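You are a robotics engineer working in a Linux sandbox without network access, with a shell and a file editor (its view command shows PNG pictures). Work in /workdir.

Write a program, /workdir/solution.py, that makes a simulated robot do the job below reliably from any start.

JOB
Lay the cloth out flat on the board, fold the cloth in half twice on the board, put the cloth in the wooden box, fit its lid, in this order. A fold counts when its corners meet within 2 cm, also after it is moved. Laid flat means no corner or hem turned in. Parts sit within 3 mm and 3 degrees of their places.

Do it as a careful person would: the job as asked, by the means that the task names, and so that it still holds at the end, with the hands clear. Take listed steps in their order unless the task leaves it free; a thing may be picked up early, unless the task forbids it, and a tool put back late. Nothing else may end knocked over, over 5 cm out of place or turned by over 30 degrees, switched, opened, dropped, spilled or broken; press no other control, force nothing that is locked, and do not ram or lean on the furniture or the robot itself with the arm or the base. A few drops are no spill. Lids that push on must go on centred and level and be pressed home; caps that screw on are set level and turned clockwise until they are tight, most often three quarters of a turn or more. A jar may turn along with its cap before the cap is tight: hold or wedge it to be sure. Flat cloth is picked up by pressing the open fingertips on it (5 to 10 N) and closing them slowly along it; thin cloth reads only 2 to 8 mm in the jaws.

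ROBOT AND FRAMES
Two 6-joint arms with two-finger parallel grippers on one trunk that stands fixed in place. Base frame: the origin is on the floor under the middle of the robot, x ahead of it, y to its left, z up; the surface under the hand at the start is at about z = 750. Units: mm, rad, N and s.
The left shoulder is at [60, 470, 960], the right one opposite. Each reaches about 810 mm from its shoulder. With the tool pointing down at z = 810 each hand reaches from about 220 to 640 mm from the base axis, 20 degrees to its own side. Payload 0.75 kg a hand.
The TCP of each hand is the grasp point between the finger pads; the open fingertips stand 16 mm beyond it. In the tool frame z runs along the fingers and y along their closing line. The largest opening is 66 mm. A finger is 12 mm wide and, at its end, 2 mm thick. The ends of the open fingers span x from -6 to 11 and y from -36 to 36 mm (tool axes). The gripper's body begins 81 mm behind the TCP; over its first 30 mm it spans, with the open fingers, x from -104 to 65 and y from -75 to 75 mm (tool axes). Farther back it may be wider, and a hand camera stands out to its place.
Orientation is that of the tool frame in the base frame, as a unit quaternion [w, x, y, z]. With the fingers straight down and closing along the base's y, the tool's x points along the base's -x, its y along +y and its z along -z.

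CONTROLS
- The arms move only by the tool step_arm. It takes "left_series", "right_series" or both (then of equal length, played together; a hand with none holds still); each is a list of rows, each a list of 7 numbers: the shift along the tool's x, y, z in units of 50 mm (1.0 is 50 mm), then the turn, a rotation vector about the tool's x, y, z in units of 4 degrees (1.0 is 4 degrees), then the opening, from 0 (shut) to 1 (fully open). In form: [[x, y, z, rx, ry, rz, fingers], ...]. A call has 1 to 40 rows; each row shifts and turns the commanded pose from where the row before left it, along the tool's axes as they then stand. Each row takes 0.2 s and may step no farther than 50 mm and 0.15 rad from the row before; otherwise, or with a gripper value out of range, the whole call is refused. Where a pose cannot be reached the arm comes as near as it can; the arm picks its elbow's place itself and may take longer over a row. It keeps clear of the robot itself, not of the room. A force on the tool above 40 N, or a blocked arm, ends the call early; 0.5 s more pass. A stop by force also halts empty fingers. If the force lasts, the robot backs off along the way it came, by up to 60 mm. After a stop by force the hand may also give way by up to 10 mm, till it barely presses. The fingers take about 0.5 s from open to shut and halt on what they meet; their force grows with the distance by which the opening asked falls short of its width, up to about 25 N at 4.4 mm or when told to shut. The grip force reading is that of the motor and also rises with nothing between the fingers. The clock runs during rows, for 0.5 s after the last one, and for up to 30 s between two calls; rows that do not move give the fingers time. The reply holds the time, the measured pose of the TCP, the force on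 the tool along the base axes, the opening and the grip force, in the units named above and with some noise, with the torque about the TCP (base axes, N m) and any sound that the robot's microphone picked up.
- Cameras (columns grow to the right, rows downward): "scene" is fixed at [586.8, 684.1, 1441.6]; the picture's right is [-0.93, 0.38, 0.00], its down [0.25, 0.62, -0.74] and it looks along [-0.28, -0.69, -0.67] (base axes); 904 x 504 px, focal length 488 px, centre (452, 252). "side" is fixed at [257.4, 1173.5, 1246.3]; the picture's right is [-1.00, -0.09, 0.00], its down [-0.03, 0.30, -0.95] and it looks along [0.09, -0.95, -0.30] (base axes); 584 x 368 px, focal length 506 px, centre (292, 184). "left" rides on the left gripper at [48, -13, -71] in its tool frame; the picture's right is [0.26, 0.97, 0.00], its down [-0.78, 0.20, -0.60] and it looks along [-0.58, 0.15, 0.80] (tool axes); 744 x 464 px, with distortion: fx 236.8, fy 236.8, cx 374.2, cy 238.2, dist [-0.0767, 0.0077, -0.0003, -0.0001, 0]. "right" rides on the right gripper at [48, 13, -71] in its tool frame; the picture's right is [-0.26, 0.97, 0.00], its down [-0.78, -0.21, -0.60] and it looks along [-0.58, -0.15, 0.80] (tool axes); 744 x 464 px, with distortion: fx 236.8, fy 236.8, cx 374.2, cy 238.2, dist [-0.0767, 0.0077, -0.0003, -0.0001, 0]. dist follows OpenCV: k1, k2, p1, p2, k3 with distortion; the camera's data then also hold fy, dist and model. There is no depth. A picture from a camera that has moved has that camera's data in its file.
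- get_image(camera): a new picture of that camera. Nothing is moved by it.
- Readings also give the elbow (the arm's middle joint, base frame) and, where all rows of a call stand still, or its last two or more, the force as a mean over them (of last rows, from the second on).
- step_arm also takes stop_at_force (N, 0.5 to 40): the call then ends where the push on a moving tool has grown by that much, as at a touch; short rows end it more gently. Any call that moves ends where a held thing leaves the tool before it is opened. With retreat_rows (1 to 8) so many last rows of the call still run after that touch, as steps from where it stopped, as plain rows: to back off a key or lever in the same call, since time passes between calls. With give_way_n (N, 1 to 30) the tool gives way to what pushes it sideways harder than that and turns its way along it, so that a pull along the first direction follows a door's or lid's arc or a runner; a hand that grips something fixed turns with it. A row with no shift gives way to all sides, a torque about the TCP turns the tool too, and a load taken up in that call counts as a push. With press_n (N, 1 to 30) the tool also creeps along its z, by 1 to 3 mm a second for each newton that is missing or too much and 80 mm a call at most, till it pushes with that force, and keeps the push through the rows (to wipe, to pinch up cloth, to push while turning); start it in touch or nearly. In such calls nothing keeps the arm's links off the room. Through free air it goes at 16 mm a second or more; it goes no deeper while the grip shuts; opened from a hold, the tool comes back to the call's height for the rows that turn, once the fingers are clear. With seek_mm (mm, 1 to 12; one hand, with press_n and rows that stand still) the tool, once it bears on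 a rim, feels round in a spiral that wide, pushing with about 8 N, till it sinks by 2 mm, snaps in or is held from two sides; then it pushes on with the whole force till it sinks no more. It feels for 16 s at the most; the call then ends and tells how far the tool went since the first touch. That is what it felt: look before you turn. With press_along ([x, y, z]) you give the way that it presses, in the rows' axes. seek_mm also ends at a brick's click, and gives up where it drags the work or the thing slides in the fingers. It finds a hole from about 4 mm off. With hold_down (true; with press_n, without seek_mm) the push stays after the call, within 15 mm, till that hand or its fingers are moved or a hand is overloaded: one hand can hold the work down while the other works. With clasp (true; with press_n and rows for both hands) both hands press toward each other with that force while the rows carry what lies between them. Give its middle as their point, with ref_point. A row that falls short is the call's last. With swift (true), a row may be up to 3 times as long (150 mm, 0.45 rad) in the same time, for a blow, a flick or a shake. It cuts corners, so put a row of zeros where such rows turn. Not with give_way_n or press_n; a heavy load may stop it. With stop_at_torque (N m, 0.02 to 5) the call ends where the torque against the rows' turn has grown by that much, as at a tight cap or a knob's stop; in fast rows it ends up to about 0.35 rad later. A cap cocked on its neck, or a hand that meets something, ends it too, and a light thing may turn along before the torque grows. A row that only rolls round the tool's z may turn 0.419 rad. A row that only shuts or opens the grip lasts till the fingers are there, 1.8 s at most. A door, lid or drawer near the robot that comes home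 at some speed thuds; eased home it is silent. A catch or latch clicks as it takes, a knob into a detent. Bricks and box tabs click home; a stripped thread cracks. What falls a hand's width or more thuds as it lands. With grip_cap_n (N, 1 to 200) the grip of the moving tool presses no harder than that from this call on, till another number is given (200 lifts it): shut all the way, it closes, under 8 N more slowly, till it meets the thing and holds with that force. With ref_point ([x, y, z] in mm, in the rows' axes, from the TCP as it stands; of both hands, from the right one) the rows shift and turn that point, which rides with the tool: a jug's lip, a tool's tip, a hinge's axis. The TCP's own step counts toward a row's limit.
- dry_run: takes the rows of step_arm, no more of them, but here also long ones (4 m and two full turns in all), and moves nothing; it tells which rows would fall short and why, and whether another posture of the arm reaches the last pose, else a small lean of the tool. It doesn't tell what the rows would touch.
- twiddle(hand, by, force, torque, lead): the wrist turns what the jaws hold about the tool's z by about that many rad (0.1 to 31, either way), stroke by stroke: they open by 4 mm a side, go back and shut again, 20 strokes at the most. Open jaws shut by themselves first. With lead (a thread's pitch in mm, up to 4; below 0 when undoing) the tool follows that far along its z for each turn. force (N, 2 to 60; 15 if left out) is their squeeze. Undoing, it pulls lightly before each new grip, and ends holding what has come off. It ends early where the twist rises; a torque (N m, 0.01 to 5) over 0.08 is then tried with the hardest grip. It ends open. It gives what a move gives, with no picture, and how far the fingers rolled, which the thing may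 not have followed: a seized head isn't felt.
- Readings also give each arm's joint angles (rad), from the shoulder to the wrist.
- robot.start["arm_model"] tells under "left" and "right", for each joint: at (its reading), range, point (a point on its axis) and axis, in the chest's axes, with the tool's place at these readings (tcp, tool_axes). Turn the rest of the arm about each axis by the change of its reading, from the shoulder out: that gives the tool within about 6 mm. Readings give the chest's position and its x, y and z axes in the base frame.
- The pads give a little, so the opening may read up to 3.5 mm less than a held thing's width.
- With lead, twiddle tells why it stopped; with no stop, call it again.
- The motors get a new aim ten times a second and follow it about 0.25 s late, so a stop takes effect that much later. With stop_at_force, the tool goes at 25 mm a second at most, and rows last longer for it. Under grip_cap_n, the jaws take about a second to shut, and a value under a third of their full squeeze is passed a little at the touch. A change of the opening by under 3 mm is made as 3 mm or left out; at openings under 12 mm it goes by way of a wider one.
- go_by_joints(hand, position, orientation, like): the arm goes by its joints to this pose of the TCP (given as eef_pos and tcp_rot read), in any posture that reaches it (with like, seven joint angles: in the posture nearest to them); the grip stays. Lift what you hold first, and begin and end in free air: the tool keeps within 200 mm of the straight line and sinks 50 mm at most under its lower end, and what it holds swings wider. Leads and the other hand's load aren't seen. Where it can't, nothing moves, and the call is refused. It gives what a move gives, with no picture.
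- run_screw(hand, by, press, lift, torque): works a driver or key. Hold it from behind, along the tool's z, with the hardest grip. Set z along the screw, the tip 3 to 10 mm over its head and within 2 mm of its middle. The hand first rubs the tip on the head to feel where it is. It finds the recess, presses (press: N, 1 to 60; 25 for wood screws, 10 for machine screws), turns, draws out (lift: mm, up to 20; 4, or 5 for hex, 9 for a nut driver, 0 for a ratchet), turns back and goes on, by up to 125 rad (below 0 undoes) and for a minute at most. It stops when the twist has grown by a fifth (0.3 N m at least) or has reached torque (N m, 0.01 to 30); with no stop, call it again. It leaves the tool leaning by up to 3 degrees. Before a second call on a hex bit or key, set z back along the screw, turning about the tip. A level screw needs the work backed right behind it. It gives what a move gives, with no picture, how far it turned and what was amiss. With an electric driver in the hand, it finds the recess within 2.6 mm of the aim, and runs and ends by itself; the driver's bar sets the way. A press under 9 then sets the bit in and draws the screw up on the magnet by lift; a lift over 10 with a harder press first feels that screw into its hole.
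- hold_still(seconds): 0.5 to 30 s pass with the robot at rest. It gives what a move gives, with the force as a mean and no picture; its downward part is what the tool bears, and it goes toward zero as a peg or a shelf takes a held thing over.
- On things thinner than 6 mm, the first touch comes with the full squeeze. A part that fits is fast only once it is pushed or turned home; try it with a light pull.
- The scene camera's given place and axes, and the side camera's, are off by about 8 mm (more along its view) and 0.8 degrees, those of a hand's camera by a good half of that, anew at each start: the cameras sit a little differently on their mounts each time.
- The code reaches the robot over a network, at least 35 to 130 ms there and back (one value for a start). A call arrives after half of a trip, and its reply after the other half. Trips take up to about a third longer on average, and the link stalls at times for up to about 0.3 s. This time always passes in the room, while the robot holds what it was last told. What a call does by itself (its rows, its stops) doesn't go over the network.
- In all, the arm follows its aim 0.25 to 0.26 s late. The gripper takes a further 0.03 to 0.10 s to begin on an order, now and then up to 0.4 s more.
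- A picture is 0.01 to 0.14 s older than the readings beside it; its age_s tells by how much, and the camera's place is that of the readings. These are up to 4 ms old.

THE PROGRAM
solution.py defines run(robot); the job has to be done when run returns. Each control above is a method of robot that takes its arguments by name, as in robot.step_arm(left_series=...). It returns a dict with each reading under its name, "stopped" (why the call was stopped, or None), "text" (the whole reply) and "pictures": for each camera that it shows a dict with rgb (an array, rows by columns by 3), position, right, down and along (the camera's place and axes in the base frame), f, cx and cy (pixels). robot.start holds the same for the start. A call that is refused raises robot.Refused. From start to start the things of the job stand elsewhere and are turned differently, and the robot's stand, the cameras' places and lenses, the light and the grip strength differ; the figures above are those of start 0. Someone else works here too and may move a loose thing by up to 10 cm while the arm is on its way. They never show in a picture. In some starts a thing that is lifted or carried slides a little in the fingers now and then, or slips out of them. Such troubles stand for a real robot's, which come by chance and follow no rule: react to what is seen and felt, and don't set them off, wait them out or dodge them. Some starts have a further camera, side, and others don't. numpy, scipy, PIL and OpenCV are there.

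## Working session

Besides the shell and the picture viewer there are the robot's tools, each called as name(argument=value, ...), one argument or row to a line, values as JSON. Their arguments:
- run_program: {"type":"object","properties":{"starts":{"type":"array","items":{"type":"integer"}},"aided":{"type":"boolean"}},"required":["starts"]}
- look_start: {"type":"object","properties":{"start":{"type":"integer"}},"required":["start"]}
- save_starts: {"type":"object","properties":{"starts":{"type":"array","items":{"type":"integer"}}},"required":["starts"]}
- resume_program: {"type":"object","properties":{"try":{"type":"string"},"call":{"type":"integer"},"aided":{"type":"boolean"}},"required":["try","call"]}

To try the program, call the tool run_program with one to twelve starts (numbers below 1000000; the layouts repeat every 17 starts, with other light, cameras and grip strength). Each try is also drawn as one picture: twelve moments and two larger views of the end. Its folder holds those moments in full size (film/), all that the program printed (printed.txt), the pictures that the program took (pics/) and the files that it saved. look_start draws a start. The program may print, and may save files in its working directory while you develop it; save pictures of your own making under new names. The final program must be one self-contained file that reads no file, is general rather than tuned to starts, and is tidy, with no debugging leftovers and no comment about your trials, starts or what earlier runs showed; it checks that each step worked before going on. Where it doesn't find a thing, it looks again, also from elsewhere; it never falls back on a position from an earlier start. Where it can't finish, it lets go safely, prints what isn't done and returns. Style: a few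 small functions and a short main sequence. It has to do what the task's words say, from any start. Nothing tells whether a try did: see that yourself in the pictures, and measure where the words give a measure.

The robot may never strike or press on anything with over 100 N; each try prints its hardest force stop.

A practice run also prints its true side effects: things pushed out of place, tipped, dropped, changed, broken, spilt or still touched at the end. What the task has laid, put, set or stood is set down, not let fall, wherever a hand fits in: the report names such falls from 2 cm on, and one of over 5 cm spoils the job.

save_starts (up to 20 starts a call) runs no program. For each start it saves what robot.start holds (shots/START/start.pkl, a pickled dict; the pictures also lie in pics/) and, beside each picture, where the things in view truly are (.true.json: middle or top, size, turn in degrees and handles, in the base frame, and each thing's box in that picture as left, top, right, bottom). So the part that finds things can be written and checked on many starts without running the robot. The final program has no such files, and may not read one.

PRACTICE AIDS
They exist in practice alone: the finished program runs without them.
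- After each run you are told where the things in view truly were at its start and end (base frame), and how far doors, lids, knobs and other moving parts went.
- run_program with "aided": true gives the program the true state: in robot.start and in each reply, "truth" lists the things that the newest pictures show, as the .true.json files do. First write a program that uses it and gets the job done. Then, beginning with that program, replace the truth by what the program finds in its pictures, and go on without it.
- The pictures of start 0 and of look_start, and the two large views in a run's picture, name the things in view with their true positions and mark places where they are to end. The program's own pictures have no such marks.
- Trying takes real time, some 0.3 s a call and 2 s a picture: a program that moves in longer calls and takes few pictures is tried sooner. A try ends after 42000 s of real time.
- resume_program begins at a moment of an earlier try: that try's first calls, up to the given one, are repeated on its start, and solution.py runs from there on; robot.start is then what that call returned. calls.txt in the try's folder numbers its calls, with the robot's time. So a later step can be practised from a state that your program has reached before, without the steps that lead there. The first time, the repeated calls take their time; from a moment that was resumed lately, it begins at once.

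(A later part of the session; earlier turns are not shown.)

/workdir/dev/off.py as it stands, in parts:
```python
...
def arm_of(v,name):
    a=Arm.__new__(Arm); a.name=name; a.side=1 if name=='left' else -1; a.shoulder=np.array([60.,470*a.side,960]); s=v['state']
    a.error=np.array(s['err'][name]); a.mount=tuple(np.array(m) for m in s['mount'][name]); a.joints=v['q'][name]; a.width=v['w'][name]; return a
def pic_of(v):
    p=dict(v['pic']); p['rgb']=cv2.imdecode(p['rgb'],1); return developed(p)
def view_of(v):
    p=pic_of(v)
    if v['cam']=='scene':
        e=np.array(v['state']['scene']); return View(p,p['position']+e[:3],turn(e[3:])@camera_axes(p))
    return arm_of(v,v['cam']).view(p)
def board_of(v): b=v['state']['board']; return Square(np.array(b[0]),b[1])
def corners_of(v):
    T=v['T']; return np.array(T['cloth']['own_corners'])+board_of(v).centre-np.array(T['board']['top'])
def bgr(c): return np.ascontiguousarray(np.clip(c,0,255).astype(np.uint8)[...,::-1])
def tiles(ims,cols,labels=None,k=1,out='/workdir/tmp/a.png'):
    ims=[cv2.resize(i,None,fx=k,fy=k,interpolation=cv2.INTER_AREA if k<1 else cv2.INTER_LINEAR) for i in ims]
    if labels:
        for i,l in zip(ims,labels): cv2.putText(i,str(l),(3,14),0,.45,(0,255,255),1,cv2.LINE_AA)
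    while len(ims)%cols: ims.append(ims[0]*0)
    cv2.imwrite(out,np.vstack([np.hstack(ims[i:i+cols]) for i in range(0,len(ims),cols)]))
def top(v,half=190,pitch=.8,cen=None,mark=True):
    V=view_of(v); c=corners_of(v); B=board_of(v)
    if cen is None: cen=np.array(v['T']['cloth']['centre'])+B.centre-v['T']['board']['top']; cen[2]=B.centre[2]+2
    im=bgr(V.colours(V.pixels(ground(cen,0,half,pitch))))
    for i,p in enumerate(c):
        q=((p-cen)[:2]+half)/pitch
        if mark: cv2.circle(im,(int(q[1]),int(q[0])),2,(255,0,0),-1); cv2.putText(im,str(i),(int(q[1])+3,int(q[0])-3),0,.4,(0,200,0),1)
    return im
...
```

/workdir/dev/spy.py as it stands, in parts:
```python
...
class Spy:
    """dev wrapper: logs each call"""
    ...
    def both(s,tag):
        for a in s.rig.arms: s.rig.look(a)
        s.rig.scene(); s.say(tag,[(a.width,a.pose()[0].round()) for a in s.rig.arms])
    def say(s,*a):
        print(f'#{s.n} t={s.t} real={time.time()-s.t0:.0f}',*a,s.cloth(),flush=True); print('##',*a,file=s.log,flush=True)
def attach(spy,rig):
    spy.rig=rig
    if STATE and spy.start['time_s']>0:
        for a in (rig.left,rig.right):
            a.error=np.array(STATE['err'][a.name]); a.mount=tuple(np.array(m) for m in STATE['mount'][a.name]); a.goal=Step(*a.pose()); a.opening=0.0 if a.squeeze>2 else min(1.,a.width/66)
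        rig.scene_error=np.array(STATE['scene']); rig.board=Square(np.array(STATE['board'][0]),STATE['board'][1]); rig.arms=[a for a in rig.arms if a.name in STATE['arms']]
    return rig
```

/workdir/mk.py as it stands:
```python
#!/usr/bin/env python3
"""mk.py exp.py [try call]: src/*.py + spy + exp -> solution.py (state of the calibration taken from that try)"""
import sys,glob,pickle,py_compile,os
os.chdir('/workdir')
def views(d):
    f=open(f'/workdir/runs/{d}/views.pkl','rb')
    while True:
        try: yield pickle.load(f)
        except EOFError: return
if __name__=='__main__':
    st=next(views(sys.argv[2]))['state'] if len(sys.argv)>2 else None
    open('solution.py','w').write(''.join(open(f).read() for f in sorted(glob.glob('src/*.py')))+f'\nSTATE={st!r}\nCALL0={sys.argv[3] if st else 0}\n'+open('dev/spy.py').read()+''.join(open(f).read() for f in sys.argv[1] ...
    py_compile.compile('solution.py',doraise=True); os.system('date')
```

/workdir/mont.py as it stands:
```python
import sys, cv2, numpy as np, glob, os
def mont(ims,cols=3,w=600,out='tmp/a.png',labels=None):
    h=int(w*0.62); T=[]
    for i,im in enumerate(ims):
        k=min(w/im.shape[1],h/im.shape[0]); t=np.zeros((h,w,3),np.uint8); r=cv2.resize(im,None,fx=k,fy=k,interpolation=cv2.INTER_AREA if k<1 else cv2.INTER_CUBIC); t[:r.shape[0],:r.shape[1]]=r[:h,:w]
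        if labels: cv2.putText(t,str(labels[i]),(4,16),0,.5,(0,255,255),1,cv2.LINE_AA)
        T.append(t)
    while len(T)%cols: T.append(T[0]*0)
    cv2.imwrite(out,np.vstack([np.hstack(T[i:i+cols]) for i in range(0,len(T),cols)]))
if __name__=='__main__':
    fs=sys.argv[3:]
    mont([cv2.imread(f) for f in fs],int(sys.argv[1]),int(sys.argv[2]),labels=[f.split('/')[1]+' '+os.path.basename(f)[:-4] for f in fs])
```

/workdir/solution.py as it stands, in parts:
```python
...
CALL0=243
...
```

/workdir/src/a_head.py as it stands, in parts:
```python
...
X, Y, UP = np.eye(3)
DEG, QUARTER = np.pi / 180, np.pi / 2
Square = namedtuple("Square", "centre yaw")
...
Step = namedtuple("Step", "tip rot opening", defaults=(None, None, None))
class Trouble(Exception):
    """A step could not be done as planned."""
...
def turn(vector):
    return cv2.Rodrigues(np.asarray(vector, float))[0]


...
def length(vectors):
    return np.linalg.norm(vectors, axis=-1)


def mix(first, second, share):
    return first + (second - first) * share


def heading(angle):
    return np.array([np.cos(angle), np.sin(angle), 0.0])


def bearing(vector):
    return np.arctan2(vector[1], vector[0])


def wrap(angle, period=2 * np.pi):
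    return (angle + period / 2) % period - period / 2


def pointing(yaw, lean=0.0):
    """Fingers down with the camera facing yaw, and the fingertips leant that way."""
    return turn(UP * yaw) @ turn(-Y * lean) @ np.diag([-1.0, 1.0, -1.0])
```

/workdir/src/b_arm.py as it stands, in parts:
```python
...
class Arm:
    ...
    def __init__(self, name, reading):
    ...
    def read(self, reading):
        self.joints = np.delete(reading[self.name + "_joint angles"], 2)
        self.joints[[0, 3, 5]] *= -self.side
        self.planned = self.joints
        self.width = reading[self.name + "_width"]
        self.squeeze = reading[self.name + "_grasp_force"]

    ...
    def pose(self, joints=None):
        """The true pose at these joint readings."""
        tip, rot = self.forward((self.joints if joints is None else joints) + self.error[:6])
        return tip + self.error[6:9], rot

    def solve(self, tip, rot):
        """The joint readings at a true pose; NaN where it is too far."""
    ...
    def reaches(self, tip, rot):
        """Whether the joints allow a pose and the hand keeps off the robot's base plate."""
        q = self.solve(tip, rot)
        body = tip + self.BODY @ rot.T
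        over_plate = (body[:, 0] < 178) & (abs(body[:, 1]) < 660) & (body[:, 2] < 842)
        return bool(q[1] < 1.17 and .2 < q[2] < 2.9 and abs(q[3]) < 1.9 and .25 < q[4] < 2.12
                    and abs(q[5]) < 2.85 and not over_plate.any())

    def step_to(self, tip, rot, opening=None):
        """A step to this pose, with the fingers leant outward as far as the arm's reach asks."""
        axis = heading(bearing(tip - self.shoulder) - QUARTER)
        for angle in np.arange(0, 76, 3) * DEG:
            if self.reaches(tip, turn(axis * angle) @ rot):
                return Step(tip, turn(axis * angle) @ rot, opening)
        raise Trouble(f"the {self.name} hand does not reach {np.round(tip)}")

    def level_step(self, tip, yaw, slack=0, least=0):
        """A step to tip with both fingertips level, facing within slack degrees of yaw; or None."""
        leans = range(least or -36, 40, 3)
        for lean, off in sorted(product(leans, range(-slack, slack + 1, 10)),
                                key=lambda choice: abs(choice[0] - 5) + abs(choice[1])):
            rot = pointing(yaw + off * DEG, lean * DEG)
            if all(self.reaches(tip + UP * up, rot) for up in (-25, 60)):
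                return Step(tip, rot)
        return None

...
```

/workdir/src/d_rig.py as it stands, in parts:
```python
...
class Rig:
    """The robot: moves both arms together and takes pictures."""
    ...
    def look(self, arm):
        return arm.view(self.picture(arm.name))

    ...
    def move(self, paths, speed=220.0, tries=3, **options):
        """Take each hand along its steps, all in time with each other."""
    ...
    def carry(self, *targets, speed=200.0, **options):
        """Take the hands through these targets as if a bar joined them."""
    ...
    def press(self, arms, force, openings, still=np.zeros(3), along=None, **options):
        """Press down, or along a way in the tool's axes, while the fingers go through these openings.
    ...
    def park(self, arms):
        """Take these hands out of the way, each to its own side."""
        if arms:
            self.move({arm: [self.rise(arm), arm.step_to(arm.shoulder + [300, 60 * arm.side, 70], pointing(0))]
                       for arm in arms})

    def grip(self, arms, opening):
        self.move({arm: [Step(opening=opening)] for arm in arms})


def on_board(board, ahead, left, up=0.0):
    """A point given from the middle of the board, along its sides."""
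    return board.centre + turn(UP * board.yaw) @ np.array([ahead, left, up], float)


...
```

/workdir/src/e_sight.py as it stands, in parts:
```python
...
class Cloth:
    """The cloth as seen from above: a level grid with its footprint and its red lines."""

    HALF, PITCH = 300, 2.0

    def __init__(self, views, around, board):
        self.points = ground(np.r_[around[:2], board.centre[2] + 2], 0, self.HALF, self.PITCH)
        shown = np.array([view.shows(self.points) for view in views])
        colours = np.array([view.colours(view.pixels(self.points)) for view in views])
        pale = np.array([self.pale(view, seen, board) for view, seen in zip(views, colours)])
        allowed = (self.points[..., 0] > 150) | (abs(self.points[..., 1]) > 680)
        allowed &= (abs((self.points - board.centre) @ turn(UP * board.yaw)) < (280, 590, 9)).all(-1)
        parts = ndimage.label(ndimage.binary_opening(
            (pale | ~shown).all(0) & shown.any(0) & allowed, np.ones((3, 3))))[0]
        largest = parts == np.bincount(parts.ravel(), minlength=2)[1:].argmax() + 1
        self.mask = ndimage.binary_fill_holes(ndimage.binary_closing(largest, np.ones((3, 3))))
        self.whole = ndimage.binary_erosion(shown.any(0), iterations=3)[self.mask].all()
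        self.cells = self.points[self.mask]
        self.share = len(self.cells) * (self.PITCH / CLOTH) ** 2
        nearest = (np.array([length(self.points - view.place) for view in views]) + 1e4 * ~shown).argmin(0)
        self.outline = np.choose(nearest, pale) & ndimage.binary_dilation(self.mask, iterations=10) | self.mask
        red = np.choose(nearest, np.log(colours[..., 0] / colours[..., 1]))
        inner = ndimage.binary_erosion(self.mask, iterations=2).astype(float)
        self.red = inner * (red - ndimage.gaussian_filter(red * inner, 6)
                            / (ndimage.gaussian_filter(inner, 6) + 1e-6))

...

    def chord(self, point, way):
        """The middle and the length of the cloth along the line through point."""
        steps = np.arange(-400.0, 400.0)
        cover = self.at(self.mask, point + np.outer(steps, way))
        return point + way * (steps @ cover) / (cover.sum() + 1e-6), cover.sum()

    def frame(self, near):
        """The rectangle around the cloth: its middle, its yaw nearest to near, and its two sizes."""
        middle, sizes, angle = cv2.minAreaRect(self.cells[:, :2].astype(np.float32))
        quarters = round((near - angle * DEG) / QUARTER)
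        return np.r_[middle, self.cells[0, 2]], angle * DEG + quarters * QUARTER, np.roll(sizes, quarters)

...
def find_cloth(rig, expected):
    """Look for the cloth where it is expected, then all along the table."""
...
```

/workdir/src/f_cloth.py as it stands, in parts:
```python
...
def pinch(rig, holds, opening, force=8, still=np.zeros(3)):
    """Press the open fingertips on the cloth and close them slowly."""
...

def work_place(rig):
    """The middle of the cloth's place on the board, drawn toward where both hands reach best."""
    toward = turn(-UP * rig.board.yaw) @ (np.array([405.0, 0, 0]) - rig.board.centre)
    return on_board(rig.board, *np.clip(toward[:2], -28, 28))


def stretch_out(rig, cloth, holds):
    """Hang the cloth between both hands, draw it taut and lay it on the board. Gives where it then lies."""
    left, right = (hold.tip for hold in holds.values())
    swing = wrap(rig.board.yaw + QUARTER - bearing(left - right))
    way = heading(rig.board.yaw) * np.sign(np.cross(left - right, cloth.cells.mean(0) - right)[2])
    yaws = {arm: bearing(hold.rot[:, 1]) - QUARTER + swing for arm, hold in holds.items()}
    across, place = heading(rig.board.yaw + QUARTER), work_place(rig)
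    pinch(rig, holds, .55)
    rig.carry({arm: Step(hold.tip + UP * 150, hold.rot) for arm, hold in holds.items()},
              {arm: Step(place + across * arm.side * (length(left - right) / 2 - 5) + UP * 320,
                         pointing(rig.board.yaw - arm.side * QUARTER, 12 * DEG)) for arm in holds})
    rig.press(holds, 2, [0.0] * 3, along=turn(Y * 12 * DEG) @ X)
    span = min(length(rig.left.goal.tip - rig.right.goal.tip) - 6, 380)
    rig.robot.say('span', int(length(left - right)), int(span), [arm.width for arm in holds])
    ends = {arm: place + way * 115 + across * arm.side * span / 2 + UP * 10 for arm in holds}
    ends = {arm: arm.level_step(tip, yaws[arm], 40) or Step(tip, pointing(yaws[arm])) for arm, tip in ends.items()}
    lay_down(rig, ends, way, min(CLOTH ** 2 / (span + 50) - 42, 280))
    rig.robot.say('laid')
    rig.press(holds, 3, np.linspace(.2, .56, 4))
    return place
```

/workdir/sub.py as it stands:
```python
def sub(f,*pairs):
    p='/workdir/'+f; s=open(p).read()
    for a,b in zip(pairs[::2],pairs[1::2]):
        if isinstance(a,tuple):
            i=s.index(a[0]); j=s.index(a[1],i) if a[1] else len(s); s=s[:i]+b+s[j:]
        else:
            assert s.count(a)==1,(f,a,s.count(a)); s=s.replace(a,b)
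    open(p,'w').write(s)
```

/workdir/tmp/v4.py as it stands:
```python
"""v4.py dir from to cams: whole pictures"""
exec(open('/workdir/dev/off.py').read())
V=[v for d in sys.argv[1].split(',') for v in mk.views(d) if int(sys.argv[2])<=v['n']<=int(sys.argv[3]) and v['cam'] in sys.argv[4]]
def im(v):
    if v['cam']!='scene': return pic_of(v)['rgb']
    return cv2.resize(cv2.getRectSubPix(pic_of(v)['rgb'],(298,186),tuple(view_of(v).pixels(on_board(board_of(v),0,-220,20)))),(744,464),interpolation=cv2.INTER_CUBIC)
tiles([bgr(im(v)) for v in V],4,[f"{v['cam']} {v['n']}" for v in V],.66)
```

```bash
cd /workdir && ./lg 038_start2 256 261 c | cut -c1-170; python3 tmp/v4.py 038_start2 252 295 right,scene
```

```text
256 pinch t=384.1 
 r [454.9 -69.2 850.1] e=[1. -1.4 1.1] F=[-0.6, -0.5, -4.2] w=65.7 g=0.2
257 pinch t=386.1 
 r [453. -69.6 746.3] e=[-1. -1.8 0.3] F=[-2.9, -3.4, 2.9] w=65.7 g=0.1
258 pinch/press t=388.3 
 r [453.6 -69.1 737.2] e=[-0.4 -1.3 -8.8] F=[-8.9, -9.9, 11.0] w=65.7 g=0.0
259 pinch/press t=392.5 stopped in row 10 (right hand): the held thing left the tool; the commanded pose is now the measured one
 r [446.8 -61.4 737.3] e=[-6.8 7.7 0.1] F=[2.7, 3.0, -1.5] w=25.8 g=0.7
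 cloth [[579, 74, 750], [571, 72, 755], [579, 75, 743], [576, 85, 741]] open=0.25 top=767.0
260 pinch/press t=394.5 
 r [448. -57.9 737.9] e=[1.2 3.5 0.6] F=[-6.5, -5.9, 13.2] w=3.8 g=23.2
 cloth [[578, 71, 751], [567, 67, 755], [578, 75, 742], [574, 82, 740]] open=0.24 top=772.0
261 pic left both/look
```

View /workdir/tmp/a.png

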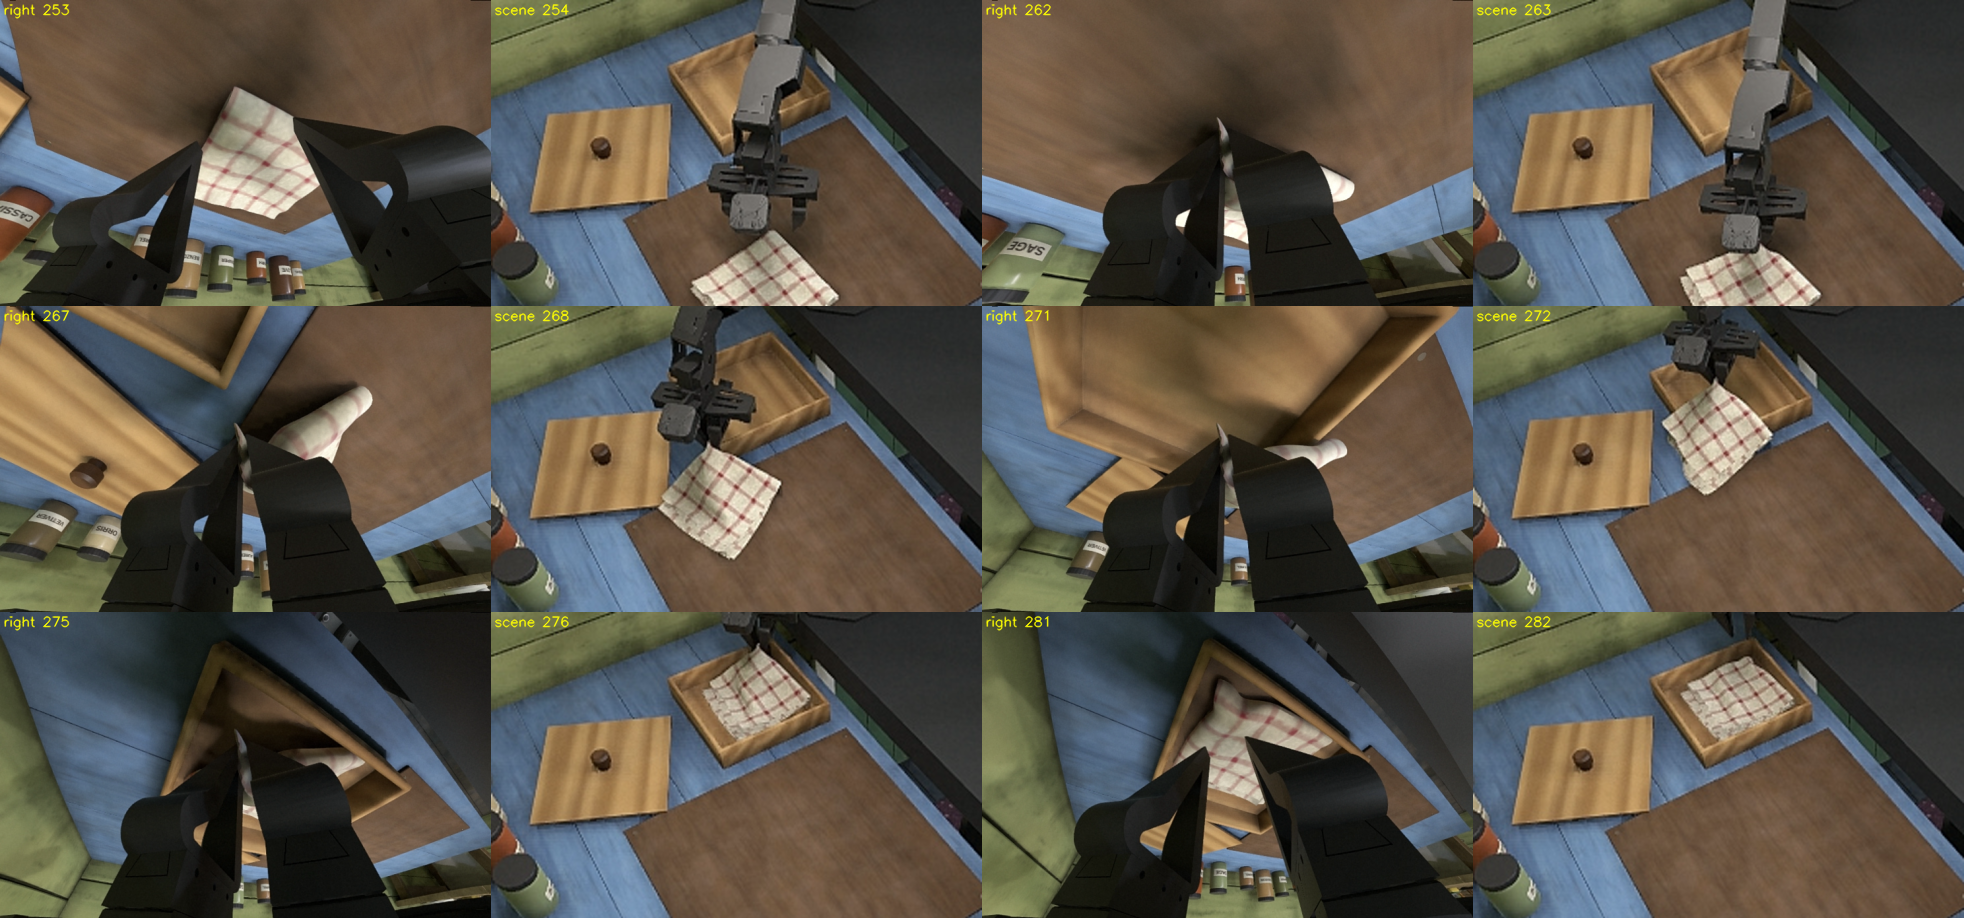

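```bash
cd /workdir
cat runs/033_start2/printed.txt | cut -c1-220; cat runs/035_start2/printed.txt | cut -c1-220 | tail -11; cat dev/e12.py
```

```text
#141 t=257.1 real=43 pinched [(2.3, array([278., 132., 738.])), (2.7, array([ 279., -135.,  740.]))] [[282, -154, 740], [560, -131, 740], [527, 180, 740], [278, 144, 747]] open=0.9 top=762.0
#147 t=262.4 real=60 hanging [(2.3, array([ 244.,  127., 1063.])), (2.3, array([ 249., -141., 1061.]))] [[249, -159, 1063], [280, -148, 781], [254, 159, 790], [243, 143, 1072]] open=0.13 top=1087.0
#151 t=268.7 real=79 half [(2.3, array([552., 134., 813.])), (2.3, array([ 557., -134.,  812.]))] [[559, -155, 815], [312, -154, 740], [317, 160, 746], [553, 147, 824]] open=0.78 top=839.0
#155 t=271.4 real=88 back [(2.3, array([413., 130., 816.])), (2.3, array([ 417., -136.,  815.]))] [[418, -156, 816], [312, -154, 740], [317, 160, 746], [414, 143, 826]] open=0.56 top=841.0
#159 t=275.1 real=99 laid [(2.3, array([339., 145., 750.])), (2.3, array([ 336., -138.,  751.]))] [[338, -157, 751], [312, -155, 740], [320, 163, 742], [339, 158, 758]] open=0.47 top=773.0
#164 t=277.7 real=104 open [(66.1, array([342., 147., 810.])), (65.7, array([ 339., -139.,  808.]))] [[319, -154, 745], [312, -154, 740], [318, 162, 746], [313, 156, 747]] open=0.47 top=761.0
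#167 t=280.6 real=106 fold1 (array([384.9,   4.6, 739. ]), 0.0, array([152., 316.])) [[319, -154, 745], [312, -154, 740], [318, 162, 746], [313, 156, 747]] open=0.47 top=761.0
#176 t=294.3 real=140 slid [(65.7, array([536., -12., 748.])), (65.7, array([295.,  -1., 741.]))] [[266, 74, 744], [264, 76, 740], [582, 61, 745], [578, 65, 747]] open=0.47 top=760.0
#181 t=301.1 real=150 turned (array([423.9,  -0.3, 739. ]), -0.04995837204685083, array([324.6, 147.6])) [[266, 74, 744], [265, 76, 740], [582, 61, 746], [578, 64, 747]] open=0.47 top=760.0
#188 t=313.6 real=184 pinched [(6.1, array([294.,  57., 741.])), (9.9, array([291., -32., 744.]))] [[291, 73, 748], [293, 63, 740], [573, 64, 746], [569, 66, 747]] open=0.42 top=774.0
#194 t=319.5 real=204 hanging [(3.4, array([ 249.,   48., 1060.])), (9.9, array([ 245.,  -42., 1058.]))] [[248, 69, 1064], [250, 59, 1061], [268, 63, 776], [264, 75, 797]] open=0.07 top=1087.0
#198 t=326.0 real=224 half [(3.4, array([557.,  34., 813.])), (9.9, array([553., -57., 814.]))] [[557, 53, 817], [558, 43, 814], [300, 53, 740], [331, 76, 753]] open=0.4 top=841.0
#202 t=328.8 real=232 back [(3.4, array([417.,  37., 815.])), (9.9, array([411., -51., 814.]))] [[417, 56, 818], [418, 46, 815], [301, 53, 740], [330, 76, 753]] open=0.29 top=842.0
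#206 t=332.4 real=243 laid [(3.4, array([340.,  49., 750.])), (9.9, array([334., -38., 749.]))] [[341, 67, 753], [342, 57, 750], [301, 53, 740], [330, 76, 753]] open=0.26 top=778.0
#211 t=335.3 real=250 open [(66.1, array([338.,  49., 810.])), (66.1, array([334., -39., 813.]))] [[329, 71, 751], [331, 62, 744], [300, 53, 740], [330, 76, 753]] open=0.26 top=767.0
#214 t=338.6 real=252 fold2 (array([384.9,  -6.4, 739. ]), 0.0, array([164., 158.])) [[329, 71, 751], [331, 62, 744], [300, 53, 740], [330, 76, 753]] open=0.26 top=767.0
#194 t=326.8 real=26 115 [[270, 73, 743], [268, 77, 740], [583, 70, 746], [579, 71, 747]] open=0.5 top=760.0
#197 t=331.2 real=29 creased (array([425.9,   0.6, 739. ]), 0.0, array([318., 156.])) [[270, 73, 743], [268, 77, 740], [583, 70, 746], [579, 71, 747]] open=0.5 top=760.0
#204 t=342.0 real=49 pinched [(7.6, array([295.,  60., 740.])), (11.8, array([298., -46., 743.]))] [[294, 69, 748], [295, 69, 740], [575, 73, 746], [571, 73, 748]] open=0.45 top=770.0
#210 t=345.8 real=62 (0.12, 35) [(3.4, array([313.,  63., 780.])), (11.8, array([315., -47., 779.]))] [[314, 74, 786], [315, 74, 779], [575, 73, 746], [571, 73, 748]] open=0.42 top=804.0
#214 t=347.5 real=68 (0.3, 75) [(3.4, array([354.,  62., 816.])), (11.8, array([355., -48., 816.]))] [[354, 72, 823], [355, 72, 815], [575, 73, 746], [571, 73, 748]] open=0.36 top=841.0
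#218 t=349.2 real=74 (0.53, 90) [(3.4, array([412.,  59., 830.])), (11.8, array([410., -49., 831.]))] [[412, 70, 836], [413, 71, 829], [575, 73, 746], [571, 73, 748]] open=0.3 top=855.0
#222 t=351.1 real=80 (0.78, 70) [(3.4, array([471.,  58., 810.])), (11.8, array([472., -50., 811.]))] [[472, 69, 817], [473, 69, 810], [575, 73, 746], [571, 73, 748]] open=0.27 top=835.0
#226 t=353.2 real=87 (1, 28) [(3.4, array([525.,  55., 769.])), (11.8, array([526., -51., 769.]))] [[526, 66, 777], [527, 66, 770], [575, 73, 746], [571, 73, 748]] open=0.25 top=795.0
#231 t=355.7 real=94 open [(66.1, array([530.,  58., 811.])), (66.1, array([532., -57., 812.]))] [[566, 67, 763], [559, 67, 766], [576, 73, 745], [572, 80, 745]] open=0.26 top=775.0
#240 t=367.8 real=118 pat [(6.8, array([576.,  58., 823.])), (6.5, array([572., -58., 814.]))] [[576, 77, 751], [570, 76, 754], [578, 77, 743], [573, 87, 741]] open=0.26 top=758.0
#243 t=371.1 real=121 fold2 (array([510.6,   0.5, 739. ]), 0.1106572145133426, array([162.8, 163.7])) [[576, 77, 751], [570, 76, 754], [578, 77, 743], [573, 87, 741]] open=0.26 top=758.0
def run(robot):
    spy=Spy(robot); rig=attach(spy,Rig(spy)); B=rig.board
    cloth=find_cloth(rig,B.centre); P=work_place(rig)
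    fold_in_half(rig,cloth,1,P)
    cloth=find_cloth(rig,P); spy.say('fold1',cloth.frame(B.yaw))
    turn_strip(rig,cloth,P)
    cloth=find_cloth(rig,P); spy.say('turned',cloth.frame(B.yaw))
    fold_in_half(rig,cloth,2,P)
    cloth=find_cloth(rig,P); spy.say('fold2',cloth.frame(B.yaw))
```

```bash
cd /workdir && python3 - <<'E'
from sub import sub
sub('src/e_sight.py','    def frame(self, near):','''    def tip(self, way):
        """The point of the cloth that lies farthest along way."""
        reach = self.cells @ way / length(way)
        return self.cells[reach > reach.max() - 2].mean(0)

    def frame(self, near):''')
E
cat > tmp/t1.py <<'E'
exec(open('/workdir/dev/off.py').read())
ims=[];L=[]
for d,ns,w in (('033_start2',(153,154,200,201),-1),('035_start2',(216,217,220,221),1)):
  for v in mk.views(d):
    if v['n'] in ns:
        a=arm_of(v,v['cam']); C=Cloth([view_of(v)],a.pose()[0],board_of(v)); t=C.tip(X*w+Y*a.side); c=corners_of(v)
        print(d,v['n'],v['cam'],t,(c-t)[np.argsort(length(c-t))[:2]].round().tolist())
        ims.append(cv2.resize(bgr(pic_of(v)['rgb']),(480,300))); im=top(v,150,1,t); 
        for x in C.points[C.mask&~ndimage.binary_erosion(C.mask)]: cv2.circle(im,tuple(int(k) for k in ((x-t)[:2]+150)[::-1]),0,(0,255,0),-1)
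        ims[-1]=np.hstack([ims[-1],im[:300,:300]])
tiles(ims,2,k=.9)
E
python3 tmp/t1.py
```

```text
033_start2 153 left [315.9 161.1 739. ] [[1.0, -1.0, 5.0], [98.0, -18.0, 85.0]]
033_start2 154 right [ 310.2 -150.5  739. ] [[1.0, -3.0, -1.0], [107.0, -5.0, 75.0]]
033_start2 200 left [305.2  52.2 739. ] [[-5.0, 1.0, -1.0], [24.0, 24.0, 12.0]]
033_start2 201 right [302.  -70.6 739. ] [[-1.0, 124.0, -1.0], [28.0, 147.0, 12.0]]
035_start2 216 left [583.8  68.8 739. ] [[-9.0, 4.0, 5.0], [-13.0, 4.0, 7.0]]
035_start2 217 right [583.6 -61.7 739. ] [[-9.0, 135.0, 5.0], [-13.0, 135.0, 7.0]]
035_start2 220 left [575.8  71.3 739. ] [[-1.0, 2.0, 5.0], [-5.0, 2.0, 7.0]]
035_start2 221 right [469.3 -42.9 739. ] [[2.0, 112.0, 69.0], [2.0, 112.0, 76.0]]
```

View /workdir/tmp/a.png

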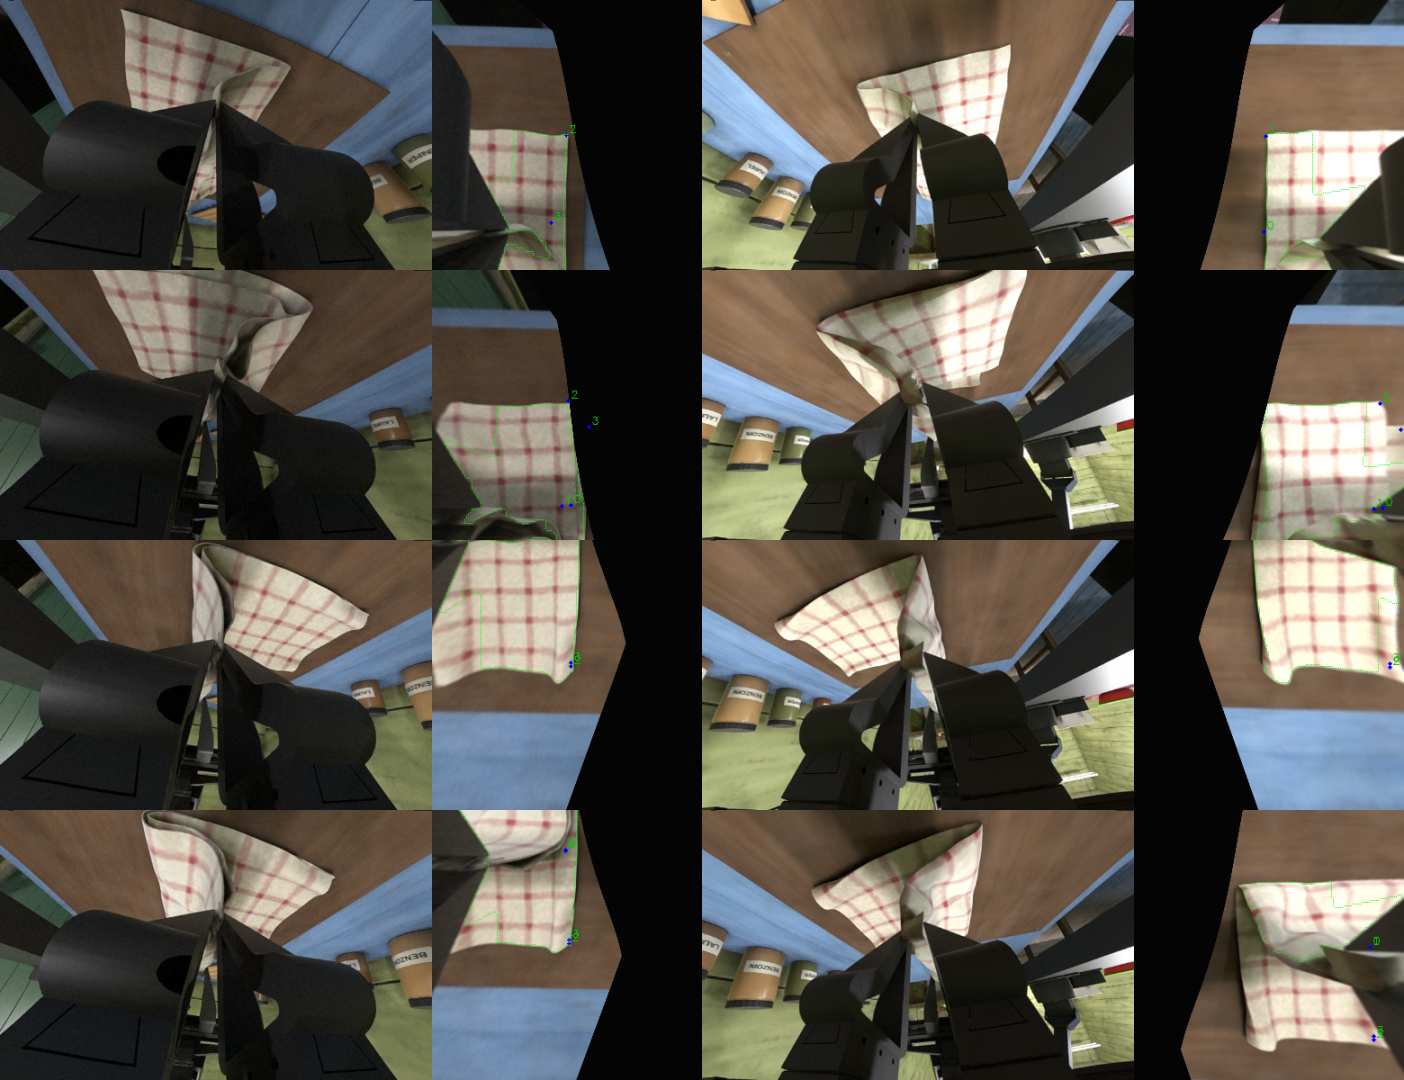

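```bash
cd /workdir && cp src/g_fold.py dev/old_gfold.py && python3 - <<'E'
from sub import sub
sub('src/e_sight.py',('    def chord(self','    def frame(self'),'''    def corner(self, first, second):
        """Where the edges meet that face these two ways."""
        inner = self.cells[(self.cells @ (first + second)).argmax()] - 32 * (first + second)
        steps, band = np.arange(.5, 60)[:, None, None], np.arange(-20, 21, 4)[:, None]
        return inner + sum(way * np.median(self.at(self.mask, inner + steps * way + band * other).sum(0))
                           for way, other in permutations((first, second)))

''','    HALF, PITCH = 300, 2.0','    PITCH = 2.0','def __init__(self, views, around, board):','def __init__(self, views, around, board, half=300):','0, self.HALF, self.PITCH','0, half, self.PITCH')
sub('src/b_arm.py','with the fingers leant outward as far as the arm\'s reach asks','with the fingers leant outward or inward as far as the arm\'s reach asks','for angle in np.arange(0, 76, 3) * DEG:','for angle in sorted(np.arange(-30, 76, 3) * DEG, key=abs):')
sub('src/f_cloth.py',('def work_place','def stretch_out'),'''def work_place(rig, ahead=28, aside=28):
    """A place at most so far from the middle of the board, drawn toward where both hands reach best."""
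    toward = (np.array([415.0, 0, 0]) - rig.board.centre) @ turn(UP * rig.board.yaw)
    return on_board(rig.board, np.clip(toward[0], -ahead, ahead), np.clip(toward[1], -aside, aside))


''')
E
cat > src/g_fold.py <<'E'
# ---------------------------------------------------------------- folding

def take_edge(rig, cloth, out, bite, insets, lean, opening, force):
    """Pinch both ends of the far (out 1) or the near (out -1) edge, a finger of each hand beside the cloth."""
    way, across, _ = turn(UP * cloth.frame(rig.board.yaw)[1]).T
    holds = {}
    for arm, inset in zip(rig.arms, insets):
        side = across * arm.side
        tip = cloth.corner(way * out, side) - way * out * bite - side * inset
        holds[arm] = arm.level_step(tip, bearing(-side), least=lean)
    if not all(holds.values()):
        raise Trouble("the edge of the cloth is out of reach")
    pinch(rig, holds, opening, force)
    rig.robot.both('pinched')
    return holds, way, across


def lower_corners(rig, holds, way, insets):
    """The hands' poses at the near corners of the cloth's lower half, as their cameras see them."""
    ends = {}
    for (arm, hold), inset in zip(holds.items(), insets):
        side = np.cross(UP, way) * arm.side
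        part = Cloth([rig.look(arm)], arm.goal.tip - way * 130, rig.board, 100)
        if part.share < .015:
            raise Trouble("the lower half of the cloth is not in view")
        ends[arm] = Step(part.corner(-way, side) - side * inset, hold.rot)
    rig.robot.say('lower', [end.tip for end in ends.values()])
    return ends


def shifted(steps, shift):
    return {arm: Step(step.tip + shift, step.rot) for arm, step in steps.items()}


def first_fold(rig, cloth):
    """Hang the cloth by its near edge, lay its lower half down and bring the edge back over that."""
    holds, way, across = take_edge(rig, cloth, -1, 14, (14, 14), 9, .66, 8)
    span = length(rig.left.goal.tip - rig.right.goal.tip)
    middle = {arm: Step(work_place(rig) + across * arm.side * span / 2, hold.rot) for arm, hold in holds.items()}
    rig.carry(shifted(holds, UP * 120), shifted(middle, UP * 324 - way * 160))
    rig.carry(*(shifted(middle, way * ahead + UP * up) for ahead, up in (
        (-145, 284), (-60, 250), (20, 200), (90, 140), (150, 75), (110, 85), (60, 92), (10, 78))), speed=130)
    ends = lower_corners(rig, holds, way, (14, 14))
    rig.carry(*(shifted(ends, way * short + UP * up) for short, up in ((46, 40), (27, 20), (24, 10))), speed=60)
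    rig.robot.both('laid')
    rig.grip(holds, 1.0)
    rig.carry(shifted(ends, way * 24 + UP * 70))


def turn_strip(rig, cloth, goal):
    """Press on both ends of the folded cloth and slide it round by a quarter turn."""
    middle, yaw, _ = cloth.frame(rig.board.yaw)

    def ends(centre, yaw, up):
        return {arm: Step(centre + turn(UP * yaw) @ [0, arm.side * 120, up], pointing(yaw - arm.side * QUARTER, 5 * DEG))
                for arm in rig.arms}

    rig.move({arm: [arm.step_to(*step[:2], 1.0)] for arm, step in ends(middle, yaw, 110).items()})
    rig.carry(ends(middle, yaw, 16), speed=130)
    rig.press(rig.arms, 6, [1.0] * 10)
    rig.carry(*(ends(mix(middle, goal, min(share * 2.5, 1)), mix(yaw, rig.board.yaw + QUARTER, share), 2)
                for share in (.2, .4, .6, .8, 1)), speed=60, press_n=6)


def crease(rig, cloth):
    """Press the first fold flat, so that its two layers keep together."""
    way, across, _ = turn(UP * cloth.frame(rig.board.yaw)[1]).T
    near, far = (cloth.corner(way * out, across) - across * 6 for out in (-1, 1))
    rig.park([rig.right])
    rig.move({rig.left: [rig.left.step_to(mix(near, far, share) + UP * up, pointing(bearing(-across), 15 * DEG), 1.0)
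                         for share in (.135, .237, .446, .554, .763, .865) for up in (45, 15, -9, -9, 45)]}, 150)


def second_fold(rig, cloth):
    """Carry the far end of the strip over to its near end, and smooth the corners down."""
    holds, way, _ = take_edge(rig, cloth, 1, 16, (20, 14), 30, .72, 12)
    rig.carry(*(shifted(holds, UP * up - way * back) for back, up in ((30, 35), (72, 75), (127, 90), (165, 80))),
              speed=120)
    ends = lower_corners(rig, holds, way, (23, 14))
    rig.carry(shifted(ends, way * 90 + UP * 65), shifted(ends, way * 44 + UP * 28), speed=120)
    rig.robot.both('laid')
    rig.grip(holds, 1.0)
    rig.carry(shifted(ends, way * 44 + UP * 70))
    rig.robot.both('open')
    rig.grip(holds, .1)
    rig.carry(*(shifted(ends, way * short + UP * up) for short, up in ((60, 70), (60, 12), (3, 10))), speed=60)
    rig.press(holds, 6, [.1] * 8)


E
cat > dev/e18.py <<'E'
def true_sq(rig,name,up):
    s=rig.robot; t=s.T[name]; c=np.array(t['centre'])+rig.board.centre-np.array(s.T['board']['top']); c[2]=rig.board.centre[2]-6+up
    return Square(c,wrap(t['yaw']*DEG,QUARTER))
def folds(rig,spy):
    B=rig.board; P=work_place(rig); S=work_place(rig,38,115)
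    first_fold(rig,find_cloth(rig,P))
    cloth=find_cloth(rig,P); spy.say('fold1',cloth.frame(B.yaw))
    turn_strip(rig,cloth,S)
    cloth=find_cloth(rig,S); spy.say('turned',cloth.frame(B.yaw))
    crease(rig,cloth)
    cloth=find_cloth(rig,S); spy.say('creased',cloth.frame(B.yaw))
    second_fold(rig,cloth)
    cloth=find_cloth(rig,S-X*80); spy.say('fold2',cloth.frame(B.yaw))
    return cloth
def stow(rig,spy,cloth):
    a=rig.right; box=true_sq(rig,'wooden box',45); yaw=cloth.frame(rig.board.yaw)[1]; way,across,_=turn(UP*yaw).T; d=heading(yaw+QUARTER/2)
    hold=a.level_step(cloth.corner(-way,-across)+d*24,yaw+QUARTER/2)
    pinch(rig,{a:hold},1.,6); spy.both('pinched')
    def at(ahead,up): return {a:a.level_step(on_board(box,ahead,ahead,up-39),box.yaw+QUARTER/2)}
    rig.carry(shifted({a:hold},d*20+UP*100),shifted({a:hold},d*100+UP*250),speed=100); spy.both('hanging')
    rig.carry(at(70,255),speed=150); spy.both('over')
    rig.carry(at(40,190),at(-10,115),speed=80); spy.both('half')
    rig.carry(at(-62,40),at(-64,20),speed=80); spy.both('in')
    rig.grip([a],.4); rig.carry(at(-64,80)); spy.both('open')
def run(robot):
    spy=Spy(robot); rig=attach(spy,Rig(spy))
    stow(rig,spy,folds(rig,spy) if CALL0<130 else find_cloth(rig,work_place(rig)-X*70))
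    print(' '*3000)
E
./mk.py dev/e18.py 016_start2 127
```

```text
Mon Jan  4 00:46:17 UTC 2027
```

resume_program(
  try="016_start2",
  call=127,
  aided=true,
)

```text
start 2: the program crashed; ended at 325 s after 46 calls; force stops 0; side effects: none; picture: runs/039_start2/film.png
truly, at the start (base frame, mm): cloth middle [427.0, 351.0, 755.0], its own corners [[405.0, 417.0, 734.0], [342.0, 364.0, 741.0], [535.0, 308.0, 734.0], [442.0, 409.0, 734.0]], 22% lying open; board top [421.0, -32.0, 739.0], turned -91.0 degrees; cloth box top [324.0, -381.0, 739.0], turned -91.0 degrees; wooden lid middle [600.0, -383.0, 755.0], turned -117.0 degrees; wooden box middle [324.0, -381.0, 755.0], turned -91.0 degrees
truly, at the end (base frame, mm): cloth middle [430.0, -8.0, 742.0], its own corners [[588.0, -83.0, 744.0], [587.0, -85.0, 740.0], [271.0, -76.0, 744.0], [273.0, -71.0, 745.0]], 51% lying open; board top [421.0, -32.0, 739.0], turned -91.0 degrees; cloth box top [324.0, -381.0, 739.0], turned -91.0 degrees; wooden lid middle [600.0, -383.0, 755.0], turned -117.0 degrees; wooden box middle [324.0, -381.0, 755.0], turned -91.0 degrees
#141 t=257.3 real=39 pinched [(2.3, array([278., 134., 738.])), (2.7, array([ 280., -136.,  740.]))] [[282, -155, 741], [561, -149, 740], [560, 165, 740], [279, 146, 741]] open=0.94 top=756.0
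#147 t=270.5 real=72 lower [array([306.2, 136.4, 739. ]), array([ 315.5, -149.3,  739. ])] [[430, -159, 817], [321, -166, 740], [306, 147, 746], [424, 145, 820]] open=0.6 top=835.0
#151 t=274.1 real=81 laid [(2.3, array([331., 136., 749.])), (2.3, array([ 340., -148.,  752.]))] [[342, -168, 753], [320, -166, 740], [305, 146, 747], [331, 148, 752]] open=0.49 top=767.0
#156 t=279.7 real=87 fold1 (array([386.5,  -4.2, 739. ]), 0.02438540929125708, array([156.1, 320. ])) [[327, -166, 745], [320, -167, 740], [305, 147, 744], [319, 147, 743]] open=0.5 top=760.0
#167 t=299.9 real=129 turned (array([428.9,  -3.8, 739. ]), -0.03702020283902785, array([325.6, 156.6])) [[588, -80, 744], [588, -82, 740], [270, -76, 744], [272, -71, 745]] open=0.5 top=757.0
#173 t=324.7 real=156 creased (array([430.3,  -5.2, 739. ]), -0.052036303487385194, array([324.1, 157.2])) [[588, -83, 744], [587, -85, 740], [271, -76, 744], [273, -71, 745]] open=0.51 top=756.0
Traceback (most recent call last):
  File "solution.py", line 895, in run
    stow(rig,spy,folds(rig,spy) if CALL0<130 else find_cloth(rig,work_place(rig)-X*70))
                 ~~~~~^^^^^^^^^
  File "solution.py", line 880, in folds
    second_fold(rig,cloth)
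    ~~~~~~~~~~~^^^^^^^^^^^
  File "solution.py", line 790, in second_fold
    holds, way, _ = take_edge(rig, cloth, 1, 16, (20, 14), 30, .72, 12)
                    ~~~~~~~~~^^^^^^^^^^^^^^^^^^^^^^^^^^^^^^^^^^^^^^^^^^
  File "solution.py", line 726, in take_edge
    raise Trouble("the edge of the cloth is out of reach")
<run_path>.Trouble: the edge of the cloth is out of reach
```

```bash
cd /workdir && cat > tmp/t2.py <<'E'
exec(open('/workdir/dev/off.py').read())
s=pickle.load(open('shots/2/start.pkl','rb')); m=s['arm_model']['right']; print([j['range'] for j in (m['joints'] if isinstance(m,dict) else m)])
v=next(mk.views('039_start2'))
for n in ('left','right'):
    a=arm_of(v,n); print(n,(a.error[:6]/DEG))
    for z in (738,756):
      for lean in (30,36,42,48):
        print(z,lean,[max([x for x in range(400,700,2) if a.reaches(np.array([x,60*a.side,z+d]),pointing(-a.side*QUARTER,lean*DEG))]) for d in (0,-8,-16,-25)])
a=arm_of(v,'right'); 
for d in (0,-8,-16,-25): print(d,a.solve(np.array([450,-2,739.+d]),pointing(.1-QUARTER,-6*DEG))[1].round(3))
E
python3 tmp/t2.py; grep -n "" runs/037_start2/calls.txt | sed -n 255,256p | cut -c1-300; python3 - <<'E'
exec(open('/workdir/dev/off.py').read())
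for v in mk.views('037_start2'):
    if v['n']==258: a=arm_of(v,'right'); print(a.joints.round(3).tolist(), a.pose()[0], a.pose()[1][:,2].round(2).tolist())
E
```

```text
255:255 391.3 s step_arm
256:256 393.5 s step_arm
[0.86, 1.206, 0.543, 0.042, 1.311, 2.292] [452.3   1.6 739.6] [0.02, 0.09, -1.0]Traceback (most recent call last):
  File "/workdir/tmp/t2.py", line 2, in <module>
    s=pickle.load(open('shots/2/start.pkl','rb')); m=s['arm_model']['right']; print([j['range'] for j in (m['joints'] if isinstance(m,dict) else m)])
                                                                                                          ~^^^^^^^^^^
KeyError: 'joints'
```

```bash
cd /workdir && sed -i "2s/print(.*/print({k:(x['range'] if isinstance(x,dict) else [j['range'] for j in x] if isinstance(x[0],dict) else x if k=='range' else 0) for k,x in m.items()})/" tmp/t2.py && python3 tmp/t2.py
```

```text
{'at': 0, 'range': [[-3.05433, 3.05433], [-1.81514, 1.22173], [0.0, 0.0], [0.03491, 3.10669], [-3.05433, 3.05433], [-1.8326, 2.19911], [-3.05433, 3.05433]], 'point': 0, 'axis': 0, 'slides': 0, 'tcp': 0, 'tool_axes': 0}
left [-0.2  0.5  0.2  0.4  0.3  1. ]
738 30 [560, 558, 554, 550]
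738 36 [566, 562, 558, 554]
738 42 [570, 566, 560, 556]
738 48 [568, 564, 558, 552]
756 30 [566, 564, 562, 558]
756 36 [574, 570, 568, 564]
756 42 [578, 574, 570, 566]
756 48 [578, 574, 570, 564]
right [ 0.3 -0.   0.7  0.  -0.6  1.5]
738 30 [558, 556, 552, 546]
738 36 [564, 560, 556, 552]
738 42 [568, 562, 558, 552]
738 48 [566, 562, 556, 550]
756 30 [564, 562, 560, 556]
756 36 [572, 568, 566, 562]
756 42 [576, 572, 568, 564]
756 48 [576, 572, 568, 562]
0 1.187
-8 1.202
-16 1.217
-25 1.236
```

```bash
cd /workdir
python3 - <<'E'
from sub import sub
sub('src/b_arm.py','for up in (-25, 60)','for up in (-8, 60)')
sub('src/f_cloth.py','[415.0, 0, 0]','[400.0, 0, 0]')
sub('src/g_fold.py','def turn_strip(rig, cloth, goal):','def slide_strip(rig, cloth, goal):','and slide it round by a quarter turn."""\n    middle, yaw, _ = cloth.frame(rig.board.yaw)\n','and slide it to goal, with the fold on the left."""\n    middle, yaw, sizes = cloth.frame(rig.board.yaw)\n    yaw += QUARTER * (sizes[0] > sizes[1])\n')
sub('dev/e18.py',('    first_fold(rig','    second_fold'),'''    if CALL0<130:
        first_fold(rig,find_cloth(rig,P))
        cloth=find_cloth(rig,P); spy.say('fold1',cloth.frame(B.yaw))
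        slide_strip(rig,cloth,S-X*12)
        cloth=find_cloth(rig,S); spy.say('turned',cloth.frame(B.yaw))
        crease(rig,cloth)
    else: slide_strip(rig,find_cloth(rig,S),S)
    cloth=find_cloth(rig,S); spy.say('creased',cloth.frame(B.yaw))
''','if CALL0<130 else','if CALL0<180 else')
E
./mk.py dev/e18.py 039_start2 173
```

```text
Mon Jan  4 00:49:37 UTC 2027
```

resume_program(
  try="039_start2",
  call=173,
  aided=true,
)

```text
start 2: the program crashed; ended at 347 s after 17 calls; force stops 0; side effects: none; picture: runs/040_start2/film.png
truly, at the start (base frame, mm): cloth middle [427.0, 351.0, 755.0], its own corners [[405.0, 417.0, 734.0], [342.0, 364.0, 741.0], [535.0, 308.0, 734.0], [442.0, 409.0, 734.0]], 22% lying open; board top [421.0, -32.0, 739.0], turned -91.0 degrees; cloth box top [324.0, -381.0, 739.0], turned -91.0 degrees; wooden lid middle [600.0, -383.0, 755.0], turned -117.0 degrees; wooden box middle [324.0, -381.0, 755.0], turned -91.0 degrees
truly, at the end (base frame, mm): cloth middle [413.0, -9.0, 741.0], its own corners [[573.0, -82.0, 743.0], [574.0, -82.0, 740.0], [256.0, -80.0, 744.0], [258.0, -75.0, 745.0]], 50% lying open; board top [421.0, -32.0, 739.0], turned -91.0 degrees; cloth box top [324.0, -381.0, 739.0], turned -91.0 degrees; wooden lid middle [600.0, -383.0, 755.0], turned -117.0 degrees; wooden box middle [324.0, -381.0, 755.0], turned -91.0 degrees
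#190 t=346.4 real=39 creased (array([413.9,  -5. , 739. ]), -0.02019914476186946, array([323. , 156.2])) [[573, -82, 743], [574, -82, 740], [256, -80, 744], [258, -75, 745]] open=0.5 top=756.0
Traceback (most recent call last):
  File "solution.py", line 898, in run
    stow(rig,spy,folds(rig,spy) if CALL0<180 else find_cloth(rig,work_place(rig)-X*70))
                 ~~~~~^^^^^^^^^
  File "solution.py", line 883, in folds
    second_fold(rig,cloth)
    ~~~~~~~~~~~^^^^^^^^^^^
  File "solution.py", line 791, in second_fold
    holds, way, _ = take_edge(rig, cloth, 1, 16, (20, 14), 30, .72, 12)
                    ~~~~~~~~~^^^^^^^^^^^^^^^^^^^^^^^^^^^^^^^^^^^^^^^^^^
  File "solution.py", line 726, in take_edge
    raise Trouble("the edge of the cloth is out of reach")
<run_path>.Trouble: the edge of the cloth is out of reach
```

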